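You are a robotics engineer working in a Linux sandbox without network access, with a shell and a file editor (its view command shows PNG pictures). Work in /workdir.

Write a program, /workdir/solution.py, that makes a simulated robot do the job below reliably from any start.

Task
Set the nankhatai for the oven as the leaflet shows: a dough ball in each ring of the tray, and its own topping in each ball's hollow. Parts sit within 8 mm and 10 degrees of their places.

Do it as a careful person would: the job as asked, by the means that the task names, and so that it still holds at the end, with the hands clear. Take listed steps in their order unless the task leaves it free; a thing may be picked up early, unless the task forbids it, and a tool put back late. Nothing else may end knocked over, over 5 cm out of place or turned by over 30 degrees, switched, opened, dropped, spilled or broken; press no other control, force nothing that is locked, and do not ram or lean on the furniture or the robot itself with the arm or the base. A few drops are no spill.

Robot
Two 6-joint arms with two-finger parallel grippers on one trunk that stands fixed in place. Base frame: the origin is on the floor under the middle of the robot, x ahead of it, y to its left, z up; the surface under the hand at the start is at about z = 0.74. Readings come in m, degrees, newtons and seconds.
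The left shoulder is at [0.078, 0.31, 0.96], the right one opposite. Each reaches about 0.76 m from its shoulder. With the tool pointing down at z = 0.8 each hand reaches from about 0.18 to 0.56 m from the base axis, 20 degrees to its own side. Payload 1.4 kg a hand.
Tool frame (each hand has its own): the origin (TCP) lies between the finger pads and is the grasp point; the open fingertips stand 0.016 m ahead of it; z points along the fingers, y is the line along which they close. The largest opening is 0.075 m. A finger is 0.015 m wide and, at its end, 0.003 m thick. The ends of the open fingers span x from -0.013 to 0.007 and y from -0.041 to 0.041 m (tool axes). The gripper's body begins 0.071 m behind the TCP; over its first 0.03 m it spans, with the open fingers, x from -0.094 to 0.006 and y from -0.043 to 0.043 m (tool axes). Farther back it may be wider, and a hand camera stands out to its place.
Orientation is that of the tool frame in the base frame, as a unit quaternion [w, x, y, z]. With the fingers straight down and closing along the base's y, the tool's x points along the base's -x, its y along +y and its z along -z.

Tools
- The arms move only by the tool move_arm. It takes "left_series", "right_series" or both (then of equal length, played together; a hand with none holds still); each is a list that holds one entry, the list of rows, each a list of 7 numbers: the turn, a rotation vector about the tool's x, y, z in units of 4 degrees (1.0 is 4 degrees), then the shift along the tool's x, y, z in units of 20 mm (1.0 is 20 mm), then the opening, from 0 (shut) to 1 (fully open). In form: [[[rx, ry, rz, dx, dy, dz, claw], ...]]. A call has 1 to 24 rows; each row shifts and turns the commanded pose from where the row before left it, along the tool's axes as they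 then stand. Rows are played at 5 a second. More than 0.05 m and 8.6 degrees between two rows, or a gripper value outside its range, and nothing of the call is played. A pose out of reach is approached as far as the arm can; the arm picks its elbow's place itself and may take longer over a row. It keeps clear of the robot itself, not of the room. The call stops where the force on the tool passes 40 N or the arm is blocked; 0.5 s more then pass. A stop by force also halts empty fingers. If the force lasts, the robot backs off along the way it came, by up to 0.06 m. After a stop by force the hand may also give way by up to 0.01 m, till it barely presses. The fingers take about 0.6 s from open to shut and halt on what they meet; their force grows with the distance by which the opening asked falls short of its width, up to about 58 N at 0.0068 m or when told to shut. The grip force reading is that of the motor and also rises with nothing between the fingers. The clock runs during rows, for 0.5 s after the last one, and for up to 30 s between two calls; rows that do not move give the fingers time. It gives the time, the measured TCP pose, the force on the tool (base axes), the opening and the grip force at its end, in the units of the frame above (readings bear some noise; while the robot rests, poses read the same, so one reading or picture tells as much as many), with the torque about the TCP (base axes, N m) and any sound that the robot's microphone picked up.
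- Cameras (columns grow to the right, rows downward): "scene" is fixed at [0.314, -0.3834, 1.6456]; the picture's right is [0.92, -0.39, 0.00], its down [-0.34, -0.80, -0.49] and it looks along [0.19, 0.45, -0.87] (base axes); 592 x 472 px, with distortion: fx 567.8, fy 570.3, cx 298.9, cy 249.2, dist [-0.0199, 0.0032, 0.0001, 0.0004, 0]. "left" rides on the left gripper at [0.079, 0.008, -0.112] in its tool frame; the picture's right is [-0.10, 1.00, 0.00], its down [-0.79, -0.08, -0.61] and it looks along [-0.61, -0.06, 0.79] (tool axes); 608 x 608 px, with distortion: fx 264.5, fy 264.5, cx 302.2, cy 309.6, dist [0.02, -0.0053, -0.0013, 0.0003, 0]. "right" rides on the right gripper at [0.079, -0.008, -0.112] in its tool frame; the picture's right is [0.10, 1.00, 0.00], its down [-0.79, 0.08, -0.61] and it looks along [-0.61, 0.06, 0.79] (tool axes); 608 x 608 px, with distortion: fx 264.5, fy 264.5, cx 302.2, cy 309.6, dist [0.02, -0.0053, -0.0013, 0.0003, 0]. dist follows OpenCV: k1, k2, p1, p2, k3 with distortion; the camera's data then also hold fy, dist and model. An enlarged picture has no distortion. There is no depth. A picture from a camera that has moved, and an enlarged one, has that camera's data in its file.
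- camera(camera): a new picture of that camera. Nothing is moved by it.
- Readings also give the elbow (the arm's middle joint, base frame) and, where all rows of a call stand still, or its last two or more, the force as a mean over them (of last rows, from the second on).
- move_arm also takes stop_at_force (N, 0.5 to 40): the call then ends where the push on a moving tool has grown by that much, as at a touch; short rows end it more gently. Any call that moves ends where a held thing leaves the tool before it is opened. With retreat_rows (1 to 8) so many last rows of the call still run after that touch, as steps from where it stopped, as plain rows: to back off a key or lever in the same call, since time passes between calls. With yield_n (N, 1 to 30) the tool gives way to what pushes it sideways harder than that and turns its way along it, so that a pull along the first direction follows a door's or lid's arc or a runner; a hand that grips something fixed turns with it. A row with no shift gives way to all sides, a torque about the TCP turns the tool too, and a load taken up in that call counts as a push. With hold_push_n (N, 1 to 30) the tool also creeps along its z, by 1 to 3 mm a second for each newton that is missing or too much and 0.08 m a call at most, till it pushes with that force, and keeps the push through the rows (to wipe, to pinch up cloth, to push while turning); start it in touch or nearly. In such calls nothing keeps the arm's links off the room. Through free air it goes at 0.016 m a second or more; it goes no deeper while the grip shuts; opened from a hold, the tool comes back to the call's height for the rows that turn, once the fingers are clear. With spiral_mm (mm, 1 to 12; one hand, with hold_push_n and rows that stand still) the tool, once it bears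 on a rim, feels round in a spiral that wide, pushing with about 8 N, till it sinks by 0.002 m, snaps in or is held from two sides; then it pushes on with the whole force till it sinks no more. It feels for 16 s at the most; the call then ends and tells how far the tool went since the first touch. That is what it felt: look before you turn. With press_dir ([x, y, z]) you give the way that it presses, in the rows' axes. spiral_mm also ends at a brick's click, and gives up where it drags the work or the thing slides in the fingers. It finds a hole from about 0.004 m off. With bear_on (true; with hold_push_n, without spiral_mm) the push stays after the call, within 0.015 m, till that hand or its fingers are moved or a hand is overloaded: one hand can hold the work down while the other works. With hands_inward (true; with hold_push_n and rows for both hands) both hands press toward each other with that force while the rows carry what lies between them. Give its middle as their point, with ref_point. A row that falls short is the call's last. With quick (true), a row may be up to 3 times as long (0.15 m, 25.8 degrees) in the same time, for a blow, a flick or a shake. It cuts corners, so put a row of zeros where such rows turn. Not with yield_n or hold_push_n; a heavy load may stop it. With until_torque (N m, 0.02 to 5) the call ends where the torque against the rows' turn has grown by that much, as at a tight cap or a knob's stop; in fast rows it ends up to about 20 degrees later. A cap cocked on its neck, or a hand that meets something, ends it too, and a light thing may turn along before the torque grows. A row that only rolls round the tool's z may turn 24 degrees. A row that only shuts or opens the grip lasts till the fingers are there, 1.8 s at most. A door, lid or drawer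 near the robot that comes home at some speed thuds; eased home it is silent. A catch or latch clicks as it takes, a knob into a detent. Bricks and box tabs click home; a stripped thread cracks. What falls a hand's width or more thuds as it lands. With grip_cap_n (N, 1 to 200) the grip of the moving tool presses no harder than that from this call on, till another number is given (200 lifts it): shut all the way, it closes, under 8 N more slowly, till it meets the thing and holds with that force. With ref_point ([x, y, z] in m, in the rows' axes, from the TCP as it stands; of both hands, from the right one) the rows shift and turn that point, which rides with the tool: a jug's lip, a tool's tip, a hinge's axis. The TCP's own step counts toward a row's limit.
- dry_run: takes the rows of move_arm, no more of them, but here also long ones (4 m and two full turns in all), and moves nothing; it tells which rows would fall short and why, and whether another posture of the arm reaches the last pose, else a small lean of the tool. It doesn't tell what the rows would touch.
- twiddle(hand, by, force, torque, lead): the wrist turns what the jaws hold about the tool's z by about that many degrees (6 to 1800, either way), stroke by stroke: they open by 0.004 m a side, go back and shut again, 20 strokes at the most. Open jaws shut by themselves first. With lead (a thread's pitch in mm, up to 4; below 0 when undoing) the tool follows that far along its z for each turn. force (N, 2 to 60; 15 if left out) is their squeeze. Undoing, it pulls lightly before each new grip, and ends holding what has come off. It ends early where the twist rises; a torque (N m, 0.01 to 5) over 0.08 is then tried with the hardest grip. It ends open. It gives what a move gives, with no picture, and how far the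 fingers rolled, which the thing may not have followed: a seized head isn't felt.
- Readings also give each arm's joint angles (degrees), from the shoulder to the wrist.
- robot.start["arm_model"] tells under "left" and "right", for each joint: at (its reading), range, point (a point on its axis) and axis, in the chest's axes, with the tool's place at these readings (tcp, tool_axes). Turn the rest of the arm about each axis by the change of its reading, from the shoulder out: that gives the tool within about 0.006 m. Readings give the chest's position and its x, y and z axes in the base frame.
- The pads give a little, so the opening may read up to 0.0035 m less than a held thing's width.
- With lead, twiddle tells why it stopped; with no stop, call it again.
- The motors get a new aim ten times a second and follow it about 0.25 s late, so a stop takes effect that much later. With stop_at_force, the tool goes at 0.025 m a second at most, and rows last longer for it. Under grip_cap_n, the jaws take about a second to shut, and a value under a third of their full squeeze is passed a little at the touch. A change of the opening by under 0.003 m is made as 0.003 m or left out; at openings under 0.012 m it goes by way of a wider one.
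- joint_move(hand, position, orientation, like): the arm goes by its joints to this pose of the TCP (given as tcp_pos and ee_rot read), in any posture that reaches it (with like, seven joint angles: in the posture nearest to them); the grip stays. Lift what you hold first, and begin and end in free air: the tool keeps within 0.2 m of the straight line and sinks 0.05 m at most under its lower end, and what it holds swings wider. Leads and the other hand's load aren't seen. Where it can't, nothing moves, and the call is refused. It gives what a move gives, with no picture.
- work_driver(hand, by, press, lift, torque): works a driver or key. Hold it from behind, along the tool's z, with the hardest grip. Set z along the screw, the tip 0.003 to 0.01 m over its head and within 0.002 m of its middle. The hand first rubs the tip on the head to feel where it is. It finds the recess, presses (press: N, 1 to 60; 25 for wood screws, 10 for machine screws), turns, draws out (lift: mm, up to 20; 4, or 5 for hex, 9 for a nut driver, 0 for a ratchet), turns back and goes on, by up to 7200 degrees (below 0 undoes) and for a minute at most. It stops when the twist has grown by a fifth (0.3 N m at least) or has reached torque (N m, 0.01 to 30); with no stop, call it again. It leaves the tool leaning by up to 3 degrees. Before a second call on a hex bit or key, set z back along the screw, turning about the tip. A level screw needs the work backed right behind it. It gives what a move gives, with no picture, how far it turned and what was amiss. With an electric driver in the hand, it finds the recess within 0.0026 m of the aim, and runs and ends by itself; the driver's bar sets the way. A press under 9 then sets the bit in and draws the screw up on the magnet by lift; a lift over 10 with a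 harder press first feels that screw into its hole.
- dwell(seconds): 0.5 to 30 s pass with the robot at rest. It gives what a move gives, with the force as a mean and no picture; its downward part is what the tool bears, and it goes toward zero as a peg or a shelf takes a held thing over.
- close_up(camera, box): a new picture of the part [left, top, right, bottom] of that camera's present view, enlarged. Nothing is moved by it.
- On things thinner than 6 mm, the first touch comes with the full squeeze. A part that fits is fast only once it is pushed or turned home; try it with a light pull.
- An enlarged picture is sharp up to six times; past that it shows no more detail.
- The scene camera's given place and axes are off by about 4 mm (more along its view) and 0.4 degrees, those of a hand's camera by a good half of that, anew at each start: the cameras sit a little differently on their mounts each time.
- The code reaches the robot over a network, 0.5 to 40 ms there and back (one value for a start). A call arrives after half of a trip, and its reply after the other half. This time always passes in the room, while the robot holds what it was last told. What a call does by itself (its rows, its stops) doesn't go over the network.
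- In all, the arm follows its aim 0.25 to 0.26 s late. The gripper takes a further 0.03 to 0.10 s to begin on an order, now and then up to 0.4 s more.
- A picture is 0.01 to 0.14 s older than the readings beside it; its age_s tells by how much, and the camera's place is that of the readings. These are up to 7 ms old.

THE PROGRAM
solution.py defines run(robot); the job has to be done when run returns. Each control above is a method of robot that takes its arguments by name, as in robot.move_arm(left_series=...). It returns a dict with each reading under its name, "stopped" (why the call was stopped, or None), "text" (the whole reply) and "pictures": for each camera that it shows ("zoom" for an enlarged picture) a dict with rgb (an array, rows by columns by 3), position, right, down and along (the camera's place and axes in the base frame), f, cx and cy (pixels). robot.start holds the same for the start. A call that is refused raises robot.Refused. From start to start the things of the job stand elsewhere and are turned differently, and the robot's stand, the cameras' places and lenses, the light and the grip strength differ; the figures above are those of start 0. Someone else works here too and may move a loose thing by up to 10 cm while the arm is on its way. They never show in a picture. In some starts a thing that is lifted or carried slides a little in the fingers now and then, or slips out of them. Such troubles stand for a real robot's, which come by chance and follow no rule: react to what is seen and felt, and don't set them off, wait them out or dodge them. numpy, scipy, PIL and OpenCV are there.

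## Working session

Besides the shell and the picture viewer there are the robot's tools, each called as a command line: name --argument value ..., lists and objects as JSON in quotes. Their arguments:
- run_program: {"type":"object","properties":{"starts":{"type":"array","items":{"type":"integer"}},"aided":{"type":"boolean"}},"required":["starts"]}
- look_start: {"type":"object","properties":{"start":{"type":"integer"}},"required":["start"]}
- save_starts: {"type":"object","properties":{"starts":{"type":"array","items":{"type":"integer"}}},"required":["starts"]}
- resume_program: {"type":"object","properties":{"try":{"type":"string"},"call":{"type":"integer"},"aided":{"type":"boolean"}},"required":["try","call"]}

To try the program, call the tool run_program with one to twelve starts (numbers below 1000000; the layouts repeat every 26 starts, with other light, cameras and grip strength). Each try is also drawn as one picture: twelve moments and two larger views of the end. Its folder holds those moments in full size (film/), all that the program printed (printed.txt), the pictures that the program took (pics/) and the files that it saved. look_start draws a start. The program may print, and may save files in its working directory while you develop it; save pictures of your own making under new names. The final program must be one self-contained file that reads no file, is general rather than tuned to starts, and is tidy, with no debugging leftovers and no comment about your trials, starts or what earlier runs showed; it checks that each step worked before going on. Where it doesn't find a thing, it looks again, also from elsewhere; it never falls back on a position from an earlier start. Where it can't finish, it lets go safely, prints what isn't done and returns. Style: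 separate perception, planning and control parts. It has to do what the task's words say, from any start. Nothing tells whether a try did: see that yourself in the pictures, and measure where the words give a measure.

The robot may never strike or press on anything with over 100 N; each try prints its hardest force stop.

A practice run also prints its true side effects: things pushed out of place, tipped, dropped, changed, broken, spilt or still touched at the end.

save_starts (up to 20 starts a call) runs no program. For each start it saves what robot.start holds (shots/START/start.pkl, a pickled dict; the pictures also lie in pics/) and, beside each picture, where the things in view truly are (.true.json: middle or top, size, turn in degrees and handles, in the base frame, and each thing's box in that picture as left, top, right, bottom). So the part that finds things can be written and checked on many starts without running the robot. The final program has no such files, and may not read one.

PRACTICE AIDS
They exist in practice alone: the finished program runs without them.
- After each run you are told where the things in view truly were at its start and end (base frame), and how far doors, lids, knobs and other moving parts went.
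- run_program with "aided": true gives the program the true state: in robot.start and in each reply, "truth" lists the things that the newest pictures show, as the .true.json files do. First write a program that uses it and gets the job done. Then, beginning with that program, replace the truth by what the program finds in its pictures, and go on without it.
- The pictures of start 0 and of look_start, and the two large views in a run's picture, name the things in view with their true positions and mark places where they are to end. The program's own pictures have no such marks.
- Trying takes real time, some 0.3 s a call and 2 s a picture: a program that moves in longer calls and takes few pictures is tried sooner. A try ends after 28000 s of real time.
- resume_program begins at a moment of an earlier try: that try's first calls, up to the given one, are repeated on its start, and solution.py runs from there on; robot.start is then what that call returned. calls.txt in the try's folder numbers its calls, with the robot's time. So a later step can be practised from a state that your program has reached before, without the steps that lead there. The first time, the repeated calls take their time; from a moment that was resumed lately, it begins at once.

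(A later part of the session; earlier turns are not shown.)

run_program --starts '[53,60,65,66,75,71,55,69,73,57,61,52]' --aided true

```text
start 53: the program ran to its end; ended at 2153 s after 1183 calls; force stops 0; side effects: none; picture: runs/030_start53/film.png
truly, at the start (base frame, m): lined oven tray middle [0.532, 0.087, 0.746], turned -90.0 degrees; cardamom dough ball middle [0.538, 0.388, 0.756], turned -93.0 degrees; whole almond middle [0.627, -0.129, 0.746], turned -72.0 degrees; cardamom dough ball middle [0.609, 0.311, 0.756], turned -93.0 degrees; whole almond middle [0.462, -0.116, 0.752], turned 84.0 degrees; cardamom dough ball middle [0.468, 0.465, 0.756], turned -93.0 degrees; whole almond middle [0.423, -0.157, 0.744], turned 96.0 degrees; rose dough ball middle [0.462, 0.283, 0.756], turned -165.0 degrees; candied cherry middle [0.437, -0.192, 0.755], turned -11.0 degrees; rose dough ball middle [0.542, 0.462, 0.756], turned -93.0 degrees; candied cherry middle [0.435, -0.239, 0.755], turned 5.0 degrees; rose dough ball middle [0.626, 0.394, 0.756], turned -87.0 degrees; candied cherry middle [0.511, -0.276, 0.755], turned 30.0 degrees; cocoa dough ball middle [0.615, 0.459, 0.756], turned -93.0 degrees; pistachio kernel middle [0.465, -0.295, 0.753], turned -55.0 degrees; cocoa dough ball middle [0.439, 0.404, 0.756], turned 19.0 degrees
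truly, at the end (base frame, m): lined oven tray middle [0.532, 0.087, 0.746], turned -90.0 degrees; cardamom dough ball middle [0.596, 0.088, 0.752], turned 178.0 degrees; whole almond middle [0.597, 0.002, 0.762], turned -91.0 degrees; cardamom dough ball middle [0.597, 0.002, 0.752], turned -144.0 degrees; whole almond middle [0.6, 0.172, 0.762], turned -89.0 degrees; cardamom dough ball middle [0.599, 0.171, 0.752], turned -168.0 degrees; whole almond middle [0.597, 0.089, 0.762], turned -90.0 degrees; rose dough ball middle [0.531, 0.173, 0.752], turned -30.0 degrees; candied cherry middle [0.531, 0.088, 0.764], turned -26.0 degrees; rose dough ball middle [0.532, 0.088, 0.752], turned 87.0 degrees; candied cherry middle [0.531, 0.173, 0.764], turned 6.0 degrees; rose dough ball middle [0.532, 0.001, 0.752], turned -132.0 degrees; candied cherry middle [0.533, 0.0, 0.764], turned 44.0 degrees; cocoa dough ball middle [0.464, 0.002, 0.752], turned -139.0 degrees; pistachio kernel middle [0.463, 0.091, 0.762], turned -94.0 degrees; cocoa dough ball middle [0.465, 0.172, 0.752], turned -176.0 degrees
all parts are in place

start 60: the program ran to its end; ended at 1780 s after 948 calls; force stops 0; side effects: none; picture: runs/030_start60/film.png
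truly, at the start (base frame, m): lined oven tray middle [0.54, 0.125, 0.746], turned -90.0 degrees; cardamom dough ball middle [0.536, 0.421, 0.756], turned -88.0 degrees; whole almond middle [0.49, -0.073, 0.752], turned 100.0 degrees; cardamom dough ball middle [0.629, 0.326, 0.756], turned -98.0 degrees; whole almond middle [0.538, -0.162, 0.752], turned 155.0 degrees; cardamom dough ball middle [0.413, 0.489, 0.755], turned -31.0 degrees; whole almond middle [0.616, -0.127, 0.752], turned 72.0 degrees; rose dough ball middle [0.465, 0.344, 0.756], turned -88.0 degrees; candied cherry middle [0.483, -0.194, 0.755], turned 2.0 degrees; rose dough ball middle [0.539, 0.527, 0.756], turned 68.0 degrees; candied cherry middle [0.415, -0.13, 0.747], turned 49.0 degrees; rose dough ball middle [0.61, 0.424, 0.756], turned -88.0 degrees; candied cherry middle [0.615, -0.044, 0.749], turned 2.0 degrees; cocoa dough ball middle [0.629, 0.516, 0.756], turned 159.0 degrees; pistachio kernel middle [0.548, -0.252, 0.745], turned -1.0 degrees; cocoa dough ball middle [0.455, 0.399, 0.756], turned -172.0 degrees
truly, at the end (base frame, m): lined oven tray middle [0.54, 0.125, 0.746], turned -90.0 degrees; cardamom dough ball middle [0.608, 0.125, 0.752], turned -178.0 degrees; whole almond middle [0.611, 0.211, 0.762], turned -89.0 degrees; cardamom dough ball middle [0.607, 0.039, 0.752], turned -156.0 degrees; whole almond middle [0.608, 0.124, 0.762], turned -90.0 degrees; cardamom dough ball middle [0.609, 0.21, 0.752], turned -140.0 degrees; whole almond middle [0.61, 0.04, 0.762], turned -89.0 degrees; rose dough ball middle [0.539, 0.211, 0.752], turned -105.0 degrees; candied cherry middle [0.541, 0.041, 0.764], turned -45.0 degrees; rose dough ball middle [0.539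, 0.127, 0.752], turned 35.0 degrees; candied cherry middle [0.539, 0.127, 0.764], turned 34.0 degrees; rose dough ball middle [0.541, 0.041, 0.752], turned -104.0 degrees; candied cherry middle [0.54, 0.211, 0.764], turned -153.0 degrees; cocoa dough ball middle [0.471, 0.124, 0.752], turned 106.0 degrees; pistachio kernel middle [0.472, 0.125, 0.762], turned -90.0 degrees; cocoa dough ball middle [0.472, 0.04, 0.752], turned -8.0 degrees
all parts are in place

start 65: the program ran to its end; ended at 2152 s after 1184 calls; force stops 0; side effects: none; picture: runs/030_start65/film.png
truly, at the start (base frame, m): lined oven tray middle [0.52, 0.221, 0.746], turned -90.0 degrees; cardamom dough ball middle [0.548, 0.52, 0.756], turned -84.0 degrees; whole almond middle [0.462, -0.066, 0.752], turned 9.0 degrees; cardamom dough ball middle [0.629, 0.454, 0.756], turned -84.0 degrees; whole almond middle [0.433, -0.003, 0.752], turned 99.0 degrees; cardamom dough ball middle [0.529, 0.595, 0.756], turned -115.0 degrees; whole almond middle [0.604, -0.016, 0.752], turned -132.0 degrees; rose dough ball middle [0.444, 0.435, 0.756], turned -154.0 degrees; candied cherry middle [0.539, -0.124, 0.755], turned -167.0 degrees; rose dough ball middle [0.429, 0.524, 0.756], turned -4.0 degrees; candied cherry middle [0.5, -0.105, 0.755], turned -78.0 degrees; rose dough ball middle [0.622, 0.528, 0.756], turned -84.0 degrees; candied cherry middle [0.558, -0.048, 0.755], turned 143.0 degrees; cocoa dough ball middle [0.615, 0.601, 0.756], turned -84.0 degrees; pistachio kernel middle [0.372, -0.125, 0.745], turned 86.0 degrees; cocoa dough ball middle [0.491, 0.52, 0.756], turned 8.0 degrees
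truly, at the end (base frame, m): lined oven tray middle [0.52, 0.221, 0.746], turned -90.0 degrees; cardamom dough ball middle [0.587, 0.22, 0.752], turned -144.0 degrees; whole almond middle [0.588, 0.219, 0.762], turned -87.0 degrees; cardamom dough ball middle [0.589, 0.136, 0.752], turned -100.0 degrees; whole almond middle [0.589, 0.306, 0.762], turned -88.0 degrees; cardamom dough ball middle [0.587, 0.305, 0.752], turned -130.0 degrees; whole almond middle [0.588, 0.136, 0.762], turned -91.0 degrees; rose dough ball middle [0.52, 0.221, 0.752], turned 146.0 degrees; candied cherry middle [0.519, 0.135, 0.764], turned 178.0 degrees; rose dough ball middle [0.522, 0.307, 0.752], turned 109.0 degrees; candied cherry middle [0.521, 0.222, 0.764], turned -34.0 degrees; rose dough ball middle [0.52, 0.135, 0.752], turned -129.0 degrees; candied cherry middle [0.523, 0.306, 0.764], turned 173.0 degrees; cocoa dough ball middle [0.451, 0.136, 0.752], turned -113.0 degrees; pistachio kernel middle [0.454, 0.221, 0.762], turned -90.0 degrees; cocoa dough ball middle [0.452, 0.307, 0.752], turned -175.0 degrees
all parts are in place

start 66: the program ran to its end; ended at 2105 s after 1084 calls; force stops 0; side effects: none; picture: runs/030_start66/film.png
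truly, at the start (base frame, m): lined oven tray middle [0.54, 0.125, 0.746], turned -90.0 degrees; cardamom dough ball middle [0.553, 0.413, 0.756], turned -79.0 degrees; whole almond middle [0.433, -0.092, 0.752], turned 159.0 degrees; cardamom dough ball middle [0.63, 0.446, 0.756], turned 110.0 degrees; whole almond middle [0.605, -0.128, 0.752], turned -158.0 degrees; cardamom dough ball middle [0.421, 0.527, 0.756], turned 133.0 degrees; whole almond middle [0.413, -0.264, 0.744], turned 119.0 degrees; rose dough ball middle [0.425, 0.352, 0.756], turned 40.0 degrees; candied cherry middle [0.459, -0.153, 0.755], turned -49.0 degrees; rose dough ball middle [0.493, 0.522, 0.756], turned 169.0 degrees; candied cherry middle [0.441, -0.212, 0.755], turned 117.0 degrees; rose dough ball middle [0.492, 0.405, 0.756], turned -7.0 degrees; candied cherry middle [0.639, -0.204, 0.748], turned -59.0 degrees; cocoa dough ball middle [0.593, 0.511, 0.756], turned 96.0 degrees; pistachio kernel middle [0.562, -0.168, 0.753], turned 92.0 degrees; cocoa dough ball middle [0.43, 0.42, 0.756], turned -15.0 degrees
truly, at the end (base frame, m): lined oven tray middle [0.54, 0.125, 0.746], turned -90.0 degrees; cardamom dough ball middle [0.61, 0.126, 0.752], turned -120.0 degrees; whole almond middle [0.608, 0.127, 0.762], turned -88.0 degrees; cardamom dough ball middle [0.61, 0.039, 0.752], turned 34.0 degrees; whole almond middle [0.61, 0.04, 0.762], turned -89.0 degrees; cardamom dough ball middle [0.607, 0.21, 0.752], turned -122.0 degrees; whole almond middle [0.608, 0.209, 0.762], turned -90.0 degrees; rose dough ball middle [0.539, 0.209, 0.752], turned 23.0 degrees; candied cherry middle [0.54, 0.209, 0.764], turned -49.0 degrees; rose dough ball middle [0.541, 0.04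, 0.752], turned -26.0 degrees; candied cherry middle [0.542, 0.124, 0.764], turned -152.0 degrees; rose dough ball middle [0.541, 0.123, 0.752], turned -36.0 degrees; candied cherry middle [0.54, 0.04, 0.764], turned 140.0 degrees; cocoa dough ball middle [0.471, 0.039, 0.752], turned 5.0 degrees; pistachio kernel middle [0.472, 0.212, 0.762], turned -90.0 degrees; cocoa dough ball middle [0.473, 0.213, 0.752], turned -45.0 degrees
all parts are in place

start 75: the program ran to its end; ended at 1841 s after 1006 calls; force stops 0; side effects: none; picture: runs/030_start75/film.png
truly, at the start (base frame, m): lined oven tray middle [0.553, 0.228, 0.746], turned -92.0 degrees; cardamom dough ball middle [0.519, 0.54, 0.756], turned -82.0 degrees; whole almond middle [0.62, -0.002, 0.744], turned 110.0 degrees; cardamom dough ball middle [0.615, 0.461, 0.756], turned -88.0 degrees; whole almond middle [0.491, -0.067, 0.752], turned -52.0 degrees; cardamom dough ball middle [0.414, 0.626, 0.754], turned 99.0 degrees; whole almond middle [0.422, 0.049, 0.744], turned 23.0 degrees; rose dough ball middle [0.448, 0.424, 0.756], turned -74.0 degrees; candied cherry middle [0.49, -0.142, 0.755], turned 104.0 degrees; rose dough ball middle [0.544, 0.619, 0.756], turned 92.0 degrees; candied cherry middle [0.539, -0.041, 0.755], turned 159.0 degrees; rose dough ball middle [0.6, 0.526, 0.756], turned 5.0 degrees; candied cherry middle [0.513, 0.055, 0.747], turned -93.0 degrees; cocoa dough ball middle [0.478, 0.608, 0.756], turned 73.0 degrees; pistachio kernel middle [0.421, -0.04, 0.749], turned 16.0 degrees; cocoa dough ball middle [0.42, 0.485, 0.755], turned -164.0 degrees
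truly, at the end (base frame, m): lined oven tray middle [0.553, 0.228, 0.746], turned -92.0 degrees; cardamom dough ball middle [0.622, 0.226, 0.752], turned -73.0 degrees; whole almond middle [0.619, 0.313, 0.762], turned -93.0 degrees; cardamom dough ball middle [0.617, 0.143, 0.752], turned -147.0 degrees; whole almond middle [0.619, 0.142, 0.762], turned -88.0 degrees; cardamom dough ball middle [0.624, 0.313, 0.752], turned -61.0 degrees; whole almond middle [0.621, 0.226, 0.762], turned -92.0 degrees; rose dough ball middle [0.556, 0.313, 0.752], turned 177.0 degrees; candied cherry middle [0.557, 0.314, 0.764], turned 149.0 degrees; rose dough ball middle [0.553, 0.227, 0.752], turned 44.0 degrees; candied cherry middle [0.553, 0.226, 0.764], turned -171.0 degrees; rose dough ball middle [0.551, 0.143, 0.752], turned -18.0 degrees; candied cherry middle [0.552, 0.143, 0.764], turned -21.0 degrees; cocoa dough ball middle [0.487, 0.316, 0.752], turned 39.0 degrees; pistachio kernel middle [0.487, 0.316, 0.762], turned -92.0 degrees; cocoa dough ball middle [0.484, 0.231, 0.752], turned 67.0 degrees
all parts are in place

start 71: the program ran to its end; ended at 2623 s after 1421 calls; force stops 0; side effects: none; picture: runs/030_start71/film.png
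truly, at the start (base frame, m): lined oven tray middle [0.54, 0.075, 0.746], turned -90.0 degrees; cardamom dough ball middle [0.487, 0.379, 0.756], turned 160.0 degrees; whole almond middle [0.44, -0.323, 0.744], turned 2.0 degrees; cardamom dough ball middle [0.594, 0.275, 0.756], turned -77.0 degrees; whole almond middle [0.625, -0.277, 0.749], turned -149.0 degrees; cardamom dough ball middle [0.467, 0.478, 0.756], turned 71.0 degrees; whole almond middle [0.463, -0.124, 0.752], turned 1.0 degrees; rose dough ball middle [0.423, 0.283, 0.756], turned -118.0 degrees; candied cherry middle [0.47, -0.217, 0.755], turned -21.0 degrees; rose dough ball middle [0.535, 0.444, 0.756], turned -90.0 degrees; candied cherry middle [0.511, -0.259, 0.755], turned -170.0 degrees; rose dough ball middle [0.582, 0.346, 0.756], turned 52.0 degrees; candied cherry middle [0.612, -0.187, 0.755], turned -2.0 degrees; cocoa dough ball middle [0.648, 0.432, 0.756], turned -104.0 degrees; pistachio kernel middle [0.503, -0.096, 0.745], turned 177.0 degrees; cocoa dough ball middle [0.416, 0.369, 0.755], turned -175.0 degrees
truly, at the end (base frame, m): lined oven tray middle [0.54, 0.075, 0.746], turned -90.0 degrees; cardamom dough ball middle [0.603, 0.077, 0.752], turned 85.0 degrees; whole almond middle [0.606, 0.077, 0.762], turned -89.0 degrees; cardamom dough ball middle [0.609, -0.01, 0.752], turned -136.0 degrees; whole almond middle [0.611, 0.159, 0.762], turned -97.0 degrees; cardamom dough ball middle [0.611, 0.158, 0.752], turned 71.0 degrees; whole almond middle [0.609, -0.01, 0.762], turned -90.0 degrees; rose dough ball middle [0.539, 0.159, 0.752], turned -84.0 degrees; candied cherry middle [0.54, 0.077, 0.764], turned 9.0 degrees; rose dough ball middle [0.54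, 0.075, 0.752], turned -132.0 degrees; candied cherry middle [0.541, 0.159, 0.764], turned -96.0 degrees; rose dough ball middle [0.541, -0.011, 0.752], turned 40.0 degrees; candied cherry middle [0.541, -0.011, 0.764], turned -2.0 degrees; cocoa dough ball middle [0.47, -0.008, 0.752], turned 155.0 degrees; pistachio kernel middle [0.471, 0.162, 0.762], turned -86.0 degrees; cocoa dough ball middle [0.472, 0.161, 0.752], turned 61.0 degrees
all parts are in place

start 55: the program ran to its end; ended at 1958 s after 1060 calls; force stops 0; side effects: none; picture: runs/030_start55/film.png
truly, at the start (base frame, m): lined oven tray middle [0.547, 0.12, 0.746], turned -89.0 degrees; cardamom dough ball middle [0.535, 0.421, 0.756], turned -90.0 degrees; whole almond middle [0.507, -0.142, 0.752], turned 55.0 degrees; cardamom dough ball middle [0.593, 0.333, 0.756], turned 11.0 degrees; whole almond middle [0.594, -0.152, 0.752], turned 146.0 degrees; cardamom dough ball middle [0.473, 0.51, 0.756], turned 2.0 degrees; whole almond middle [0.61, -0.113, 0.752], turned 166.0 degrees; rose dough ball middle [0.471, 0.341, 0.756], turned 69.0 degrees; candied cherry middle [0.431, -0.204, 0.755], turned 36.0 degrees; rose dough ball middle [0.535, 0.495, 0.756], turned -90.0 degrees; candied cherry middle [0.528, -0.069, 0.755], turned -11.0 degrees; rose dough ball middle [0.631, 0.408, 0.756], turned -108.0 degrees; candied cherry middle [0.437, -0.255, 0.747], turned 160.0 degrees; cocoa dough ball middle [0.623, 0.497, 0.756], turned -40.0 degrees; cocoa dough ball middle [0.415, 0.413, 0.755], turned 135.0 degrees; pistachio kernel middle [0.638, -0.069, 0.745], turned -118.0 degrees
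truly, at the end (base frame, m): lined oven tray middle [0.547, 0.12, 0.746], turned -89.0 degrees; cardamom dough ball middle [0.614, 0.12, 0.752], turned -166.0 degrees; whole almond middle [0.617, 0.206, 0.762], turned -87.0 degrees; cardamom dough ball middle [0.617, 0.035, 0.752], turned 25.0 degrees; whole almond middle [0.615, 0.12, 0.762], turned -89.0 degrees; cardamom dough ball middle [0.614, 0.205, 0.752], turned -72.0 degrees; whole almond middle [0.619, 0.035, 0.762], turned -89.0 degrees; rose dough ball middle [0.546, 0.205, 0.752], turned -95.0 degrees; candied cherry middle [0.546, 0.205, 0.764], turned 98.0 degrees; rose dough ball middle [0.547, 0.12, 0.752], turned 104.0 degrees; candied cherry middle [0.547, 0.034, 0.764], turned 5.0 degrees; rose dough ball middle [0.548, 0.033, 0.752], turned -123.0 degrees; candied cherry middle [0.547, 0.121, 0.764], turned 131.0 degrees; cocoa dough ball middle [0.479, 0.12, 0.752], turned -84.0 degrees; pistachio kernel middle [0.479, 0.12, 0.762], turned -88.0 degrees; cocoa dough ball middle [0.478, 0.203, 0.752], turned -112.0 degrees
all parts are in place

start 69: the program ran to its end; ended at 1695 s after 896 calls; force stops 0; side effects: none; picture: runs/030_start69/film.png
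truly, at the start (base frame, m): lined oven tray middle [0.54, 0.125, 0.746], turned -90.0 degrees; cardamom dough ball middle [0.535, 0.42, 0.756], turned -90.0 degrees; whole almond middle [0.514, -0.175, 0.752], turned 87.0 degrees; cardamom dough ball middle [0.64, 0.344, 0.756], turned -78.0 degrees; whole almond middle [0.495, -0.233, 0.752], turned 162.0 degrees; cardamom dough ball middle [0.461, 0.494, 0.756], turned -90.0 degrees; whole almond middle [0.541, -0.066, 0.752], turned -33.0 degrees; rose dough ball middle [0.461, 0.346, 0.756], turned -90.0 degrees; candied cherry middle [0.487, -0.031, 0.747], turned 170.0 degrees; rose dough ball middle [0.535, 0.494, 0.756], turned -90.0 degrees; candied cherry middle [0.451, -0.209, 0.755], turned 170.0 degrees; rose dough ball middle [0.609, 0.42, 0.756], turned -90.0 degrees; candied cherry middle [0.553, -0.159, 0.755], turned 7.0 degrees; cocoa dough ball middle [0.631, 0.482, 0.756], turned 99.0 degrees; pistachio kernel middle [0.602, -0.062, 0.753], turned 75.0 degrees; cocoa dough ball middle [0.449, 0.411, 0.756], turned -73.0 degrees
truly, at the end (base frame, m): lined oven tray middle [0.54, 0.125, 0.746], turned -90.0 degrees; cardamom dough ball middle [0.609, 0.21, 0.752], turned 14.0 degrees; whole almond middle [0.609, 0.127, 0.762], turned -90.0 degrees; cardamom dough ball middle [0.608, 0.126, 0.752], turned -97.0 degrees; whole almond middle [0.609, 0.211, 0.762], turned -96.0 degrees; cardamom dough ball middle [0.609, 0.04, 0.752], turned 162.0 degrees; whole almond middle [0.609, 0.042, 0.762], turned -88.0 degrees; rose dough ball middle [0.54, 0.21, 0.752], turned -105.0 degrees; candied cherry middle [0.542, 0.21, 0.764], turned 117.0 degrees; rose dough ball middle [0.539, 0.126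, 0.752], turned 0.0 degrees; candied cherry middle [0.54, 0.126, 0.764], turned 156.0 degrees; rose dough ball middle [0.54, 0.039, 0.752], turned -120.0 degrees; candied cherry middle [0.542, 0.04, 0.764], turned 67.0 degrees; cocoa dough ball middle [0.472, 0.039, 0.752], turned 40.0 degrees; pistachio kernel middle [0.471, 0.127, 0.762], turned -90.0 degrees; cocoa dough ball middle [0.473, 0.211, 0.752], turned -13.0 degrees
all parts are in place

start 73: the program ran to its end; ended at 2326 s after 1221 calls; force stops 0; side effects: none; picture: runs/030_start73/film.png
truly, at the start (base frame, m): lined oven tray middle [0.538, 0.056, 0.746], turned -176.0 degrees; cardamom dough ball middle [0.517, 0.373, 0.756], turned 164.0 degrees; whole almond middle [0.489, -0.287, 0.752], turned 134.0 degrees; cardamom dough ball middle [0.609, 0.296, 0.756], turned -90.0 degrees; whole almond middle [0.582, -0.097, 0.744], turned -29.0 degrees; cardamom dough ball middle [0.447, 0.439, 0.756], turned -176.0 degrees; whole almond middle [0.598, -0.262, 0.752], turned -148.0 degrees; rose dough ball middle [0.422, 0.245, 0.753], turned 115.0 degrees; candied cherry middle [0.549, -0.223, 0.755], turned -168.0 degrees; rose dough ball middle [0.535, 0.444, 0.756], turned -90.0 degrees; candied cherry middle [0.505, -0.082, 0.747], turned 27.0 degrees; rose dough ball middle [0.645, 0.372, 0.756], turned 126.0 degrees; candied cherry middle [0.52, -0.174, 0.755], turned -132.0 degrees; cocoa dough ball middle [0.609, 0.444, 0.756], turned -90.0 degrees; pistachio kernel middle [0.537, -0.136, 0.753], turned -90.0 degrees; cocoa dough ball middle [0.415, 0.342, 0.755], turned 41.0 degrees
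truly, at the end (base frame, m): lined oven tray middle [0.538, 0.056, 0.746], turned -176.0 degrees; cardamom dough ball middle [0.458, -0.021, 0.752], turned -12.0 degrees; whole almond middle [0.457, -0.021, 0.762], turned -178.0 degrees; cardamom dough ball middle [0.628, -0.007, 0.752], turned -102.0 degrees; whole almond middle [0.542, -0.013, 0.762], turned -176.0 degrees; cardamom dough ball middle [0.544, -0.012, 0.752], turned 173.0 degrees; whole almond middle [0.629, -0.007, 0.762], turned -178.0 degrees; rose dough ball middle [0.454, 0.049, 0.752], turned 98.0 degrees; candied cherry middle [0.539, 0.057, 0.764], turned -103.0 degrees; rose dough ball middle [0.539, 0.055, 0.752], turned -133.0 degrees; candied cherry middle [0.628, 0.063, 0.764], turned -50.0 degrees; rose dough ball middle [0.625, 0.062, 0.752], turned 102.0 degrees; candied cherry middle [0.453, 0.049, 0.764], turned -113.0 degrees; cocoa dough ball middle [0.619, 0.13, 0.752], turned -97.0 degrees; pistachio kernel middle [0.531, 0.126, 0.762], turned -176.0 degrees; cocoa dough ball middle [0.448, 0.118, 0.752], turned -93.0 degrees
all parts are in place

start 57: the program ran to its end; ended at 1949 s after 1056 calls; force stops 0; side effects: none; picture: runs/030_start57/film.png
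truly, at the start (base frame, m): lined oven tray middle [0.54, 0.125, 0.746], turned -90.0 degrees; cardamom dough ball middle [0.542, 0.429, 0.756], turned -92.0 degrees; whole almond middle [0.444, -0.101, 0.752], turned 125.0 degrees; cardamom dough ball middle [0.651, 0.316, 0.756], turned 50.0 degrees; whole almond middle [0.594, -0.152, 0.752], turned -15.0 degrees; cardamom dough ball middle [0.426, 0.527, 0.755], turned -133.0 degrees; whole almond middle [0.444, -0.217, 0.752], turned -127.0 degrees; rose dough ball middle [0.443, 0.327, 0.756], turned 173.0 degrees; candied cherry middle [0.497, -0.038, 0.747], turned 12.0 degrees; rose dough ball middle [0.528, 0.526, 0.756], turned 9.0 degrees; candied cherry middle [0.654, -0.206, 0.747], turned -134.0 degrees; rose dough ball middle [0.616, 0.427, 0.756], turned -92.0 degrees; candied cherry middle [0.484, -0.112, 0.755], turned 89.0 degrees; cocoa dough ball middle [0.613, 0.524, 0.756], turned -14.0 degrees; pistachio kernel middle [0.542, -0.137, 0.753], turned -111.0 degrees; cocoa dough ball middle [0.468, 0.431, 0.756], turned -92.0 degrees
truly, at the end (base frame, m): lined oven tray middle [0.54, 0.125, 0.746], turned -90.0 degrees; cardamom dough ball middle [0.608, 0.125, 0.752], turned -88.0 degrees; whole almond middle [0.608, 0.208, 0.762], turned -90.0 degrees; cardamom dough ball middle [0.608, 0.04, 0.752], turned 7.0 degrees; whole almond middle [0.609, 0.124, 0.762], turned -90.0 degrees; cardamom dough ball middle [0.609, 0.21, 0.752], turned -7.0 degrees; whole almond middle [0.612, 0.039, 0.762], turned -88.0 degrees; rose dough ball middle [0.543, 0.209, 0.752], turned -173.0 degrees; candied cherry middle [0.543, 0.207, 0.764], turned 85.0 degrees; rose dough ball middle [0.54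, 0.125, 0.752], turned -36.0 degrees; candied cherry middle [0.54, 0.126, 0.764], turned -105.0 degrees; rose dough ball middle [0.54, 0.04, 0.752], turned -150.0 degrees; candied cherry middle [0.541, 0.04, 0.764], turned 57.0 degrees; cocoa dough ball middle [0.472, 0.125, 0.752], turned -49.0 degrees; pistachio kernel middle [0.472, 0.125, 0.762], turned -89.0 degrees; cocoa dough ball middle [0.472, 0.209, 0.752], turned -61.0 degrees
all parts are in place

start 61: the program ran to its end; ended at 1582 s after 890 calls; force stops 0; side effects: none; picture: runs/030_start61/film.png
truly, at the start (base frame, m): lined oven tray middle [0.527, 0.126, 0.746], turned -91.0 degrees; cardamom dough ball middle [0.535, 0.42, 0.756], turned -90.0 degrees; whole almond middle [0.448, -0.25, 0.752], turned 91.0 degrees; cardamom dough ball middle [0.656, 0.344, 0.754], turned -48.0 degrees; whole almond middle [0.502, -0.212, 0.752], turned -62.0 degrees; cardamom dough ball middle [0.421, 0.503, 0.756], turned 173.0 degrees; whole almond middle [0.489, -0.162, 0.752], turned 148.0 degrees; rose dough ball middle [0.431, 0.364, 0.756], turned 6.0 degrees; candied cherry middle [0.571, -0.034, 0.747], turned -26.0 degrees; rose dough ball middle [0.551, 0.492, 0.756], turned 133.0 degrees; candied cherry middle [0.528, -0.159, 0.755], turned 59.0 degrees; rose dough ball middle [0.609, 0.42, 0.756], turned -90.0 degrees; candied cherry middle [0.462, -0.072, 0.755], turned -18.0 degrees; cocoa dough ball middle [0.621, 0.488, 0.756], turned 108.0 degrees; pistachio kernel middle [0.57, -0.25, 0.753], turned -175.0 degrees; cocoa dough ball middle [0.433, 0.431, 0.756], turned -4.0 degrees
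truly, at the end (base frame, m): lined oven tray middle [0.527, 0.126, 0.746], turned -91.0 degrees; cardamom dough ball middle [0.594, 0.123, 0.752], turned -75.0 degrees; whole almond middle [0.594, 0.123, 0.762], turned -91.0 degrees; cardamom dough ball middle [0.594, 0.04, 0.752], turned -66.0 degrees; whole almond middle [0.594, 0.04, 0.762], turned -91.0 degrees; cardamom dough ball middle [0.596, 0.208, 0.752], turned 126.0 degrees; whole almond middle [0.595, 0.21, 0.762], turned -91.0 degrees; rose dough ball middle [0.527, 0.212, 0.752], turned -73.0 degrees; candied cherry middle [0.528, 0.043, 0.764], turned 142.0 degrees; rose dough ball middle [0.528, 0.124, 0.752], turned 88.0 degrees; candied cherry middle [0.528, 0.128, 0.764], turned 163.0 degrees; rose dough ball middle [0.526, 0.039, 0.752], turned -109.0 degrees; candied cherry middle [0.529, 0.212, 0.764], turned 10.0 degrees; cocoa dough ball middle [0.456, 0.042, 0.752], turned 46.0 degrees; pistachio kernel middle [0.456, 0.042, 0.762], turned -92.0 degrees; cocoa dough ball middle [0.461, 0.211, 0.752], turned -82.0 degrees
all parts are in place

start 52: the program ran to its end; ended at 1840 s after 982 calls; force stops 0; side effects: none; picture: runs/030_start52/film.png
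truly, at the start (base frame, m): lined oven tray middle [0.54, 0.125, 0.746], turned -90.0 degrees; cardamom dough ball middle [0.559, 0.423, 0.756], turned -103.0 degrees; whole almond middle [0.571, -0.084, 0.752], turned 41.0 degrees; cardamom dough ball middle [0.618, 0.346, 0.756], turned -93.0 degrees; whole almond middle [0.409, -0.155, 0.744], turned -99.0 degrees; cardamom dough ball middle [0.478, 0.502, 0.756], turned -93.0 degrees; whole almond middle [0.423, -0.051, 0.746], turned -156.0 degrees; rose dough ball middle [0.443, 0.372, 0.756], turned 101.0 degrees; candied cherry middle [0.478, -0.162, 0.755], turned -5.0 degrees; rose dough ball middle [0.552, 0.498, 0.756], turned -93.0 degrees; candied cherry middle [0.554, -0.189, 0.755], turned 127.0 degrees; rose dough ball middle [0.646, 0.417, 0.756], turned -30.0 degrees; candied cherry middle [0.474, -0.039, 0.747], turned -76.0 degrees; cocoa dough ball middle [0.636, 0.514, 0.756], turned 33.0 degrees; pistachio kernel middle [0.454, -0.239, 0.753], turned 23.0 degrees; cocoa dough ball middle [0.474, 0.428, 0.756], turned -93.0 degrees
truly, at the end (base frame, m): lined oven tray middle [0.54, 0.125, 0.746], turned -90.0 degrees; cardamom dough ball middle [0.608, 0.125, 0.752], turned -175.0 degrees; whole almond middle [0.609, 0.04, 0.762], turned -90.0 degrees; cardamom dough ball middle [0.608, 0.039, 0.752], turned -150.0 degrees; whole almond middle [0.609, 0.124, 0.762], turned -89.0 degrees; cardamom dough ball middle [0.609, 0.211, 0.752], turned -139.0 degrees; whole almond middle [0.609, 0.212, 0.762], turned -93.0 degrees; rose dough ball middle [0.54, 0.21, 0.752], turned -137.0 degrees; candied cherry middle [0.54, 0.039, 0.764], turned 70.0 degrees; rose dough ball middle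 [0.54, 0.125, 0.752], turned -118.0 degrees; candied cherry middle [0.542, 0.127, 0.764], turned 157.0 degrees; rose dough ball middle [0.541, 0.04, 0.752], turned -44.0 degrees; candied cherry middle [0.539, 0.214, 0.764], turned -1.0 degrees; cocoa dough ball middle [0.47, 0.04, 0.752], turned -26.0 degrees; pistachio kernel middle [0.47, 0.04, 0.762], turned -91.0 degrees; cocoa dough ball middle [0.47, 0.211, 0.752], turned -137.0 degrees
all parts are in place
```

```bash
cd /workdir && ls && ls runs 2>/dev/null | tail -20; cat build.sh; wc -l src/*.py; cat dev/brief.sh
```

```text
__pycache__
build.sh
dev
mont.py
pics
runs
shots
solution.py
src
src_bak_021
src_bak_024
src_bak_026
src_bak_029
src_bak_030
start0
stats.py
viz
026_start23
026_start3
026_start6
026_start7
026_start8
027_start1
028_start1
029_start1
030_start52
030_start53
030_start55
030_start57
030_start60
030_start61
030_start65
030_start66
030_start69
030_start71
030_start73
030_start75
#!/bin/bash
# usage: build.sh [extra files appended]
cd /workdir; cat src/*.py "$@" > solution.py; python -m py_compile solution.py && wc -l solution.py
   121 src/a_base.py
    79 src/b_shapes.py
   122 src/c_model.py
   180 src/d_percept.py
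   266 src/d_percept2.py
   147 src/d_percept3.py
   207 src/e_world.py
   136 src/f_plan.py
   288 src/f_plan2.py
   178 src/g_control.py
   435 src/h_job.py
  2159 total
#!/bin/bash
# only the unusual lines of a trace, with the plan before them
grep -nE 'PLAN NONE|FAILED|STOPPED|SOUND|MIRAGE|GONE|CHANGED|ADAPT|BAD|no outline|settle False|survey|tray|ring None$|real|TWIST|CLEAR|TRAY|LOST|REVIEW|calls ([6-9]|[0-9][0-9])' /workdir/runs/$1/trace.txt | sed 's/  */ /g' | cut -c1-${2:-170}
```

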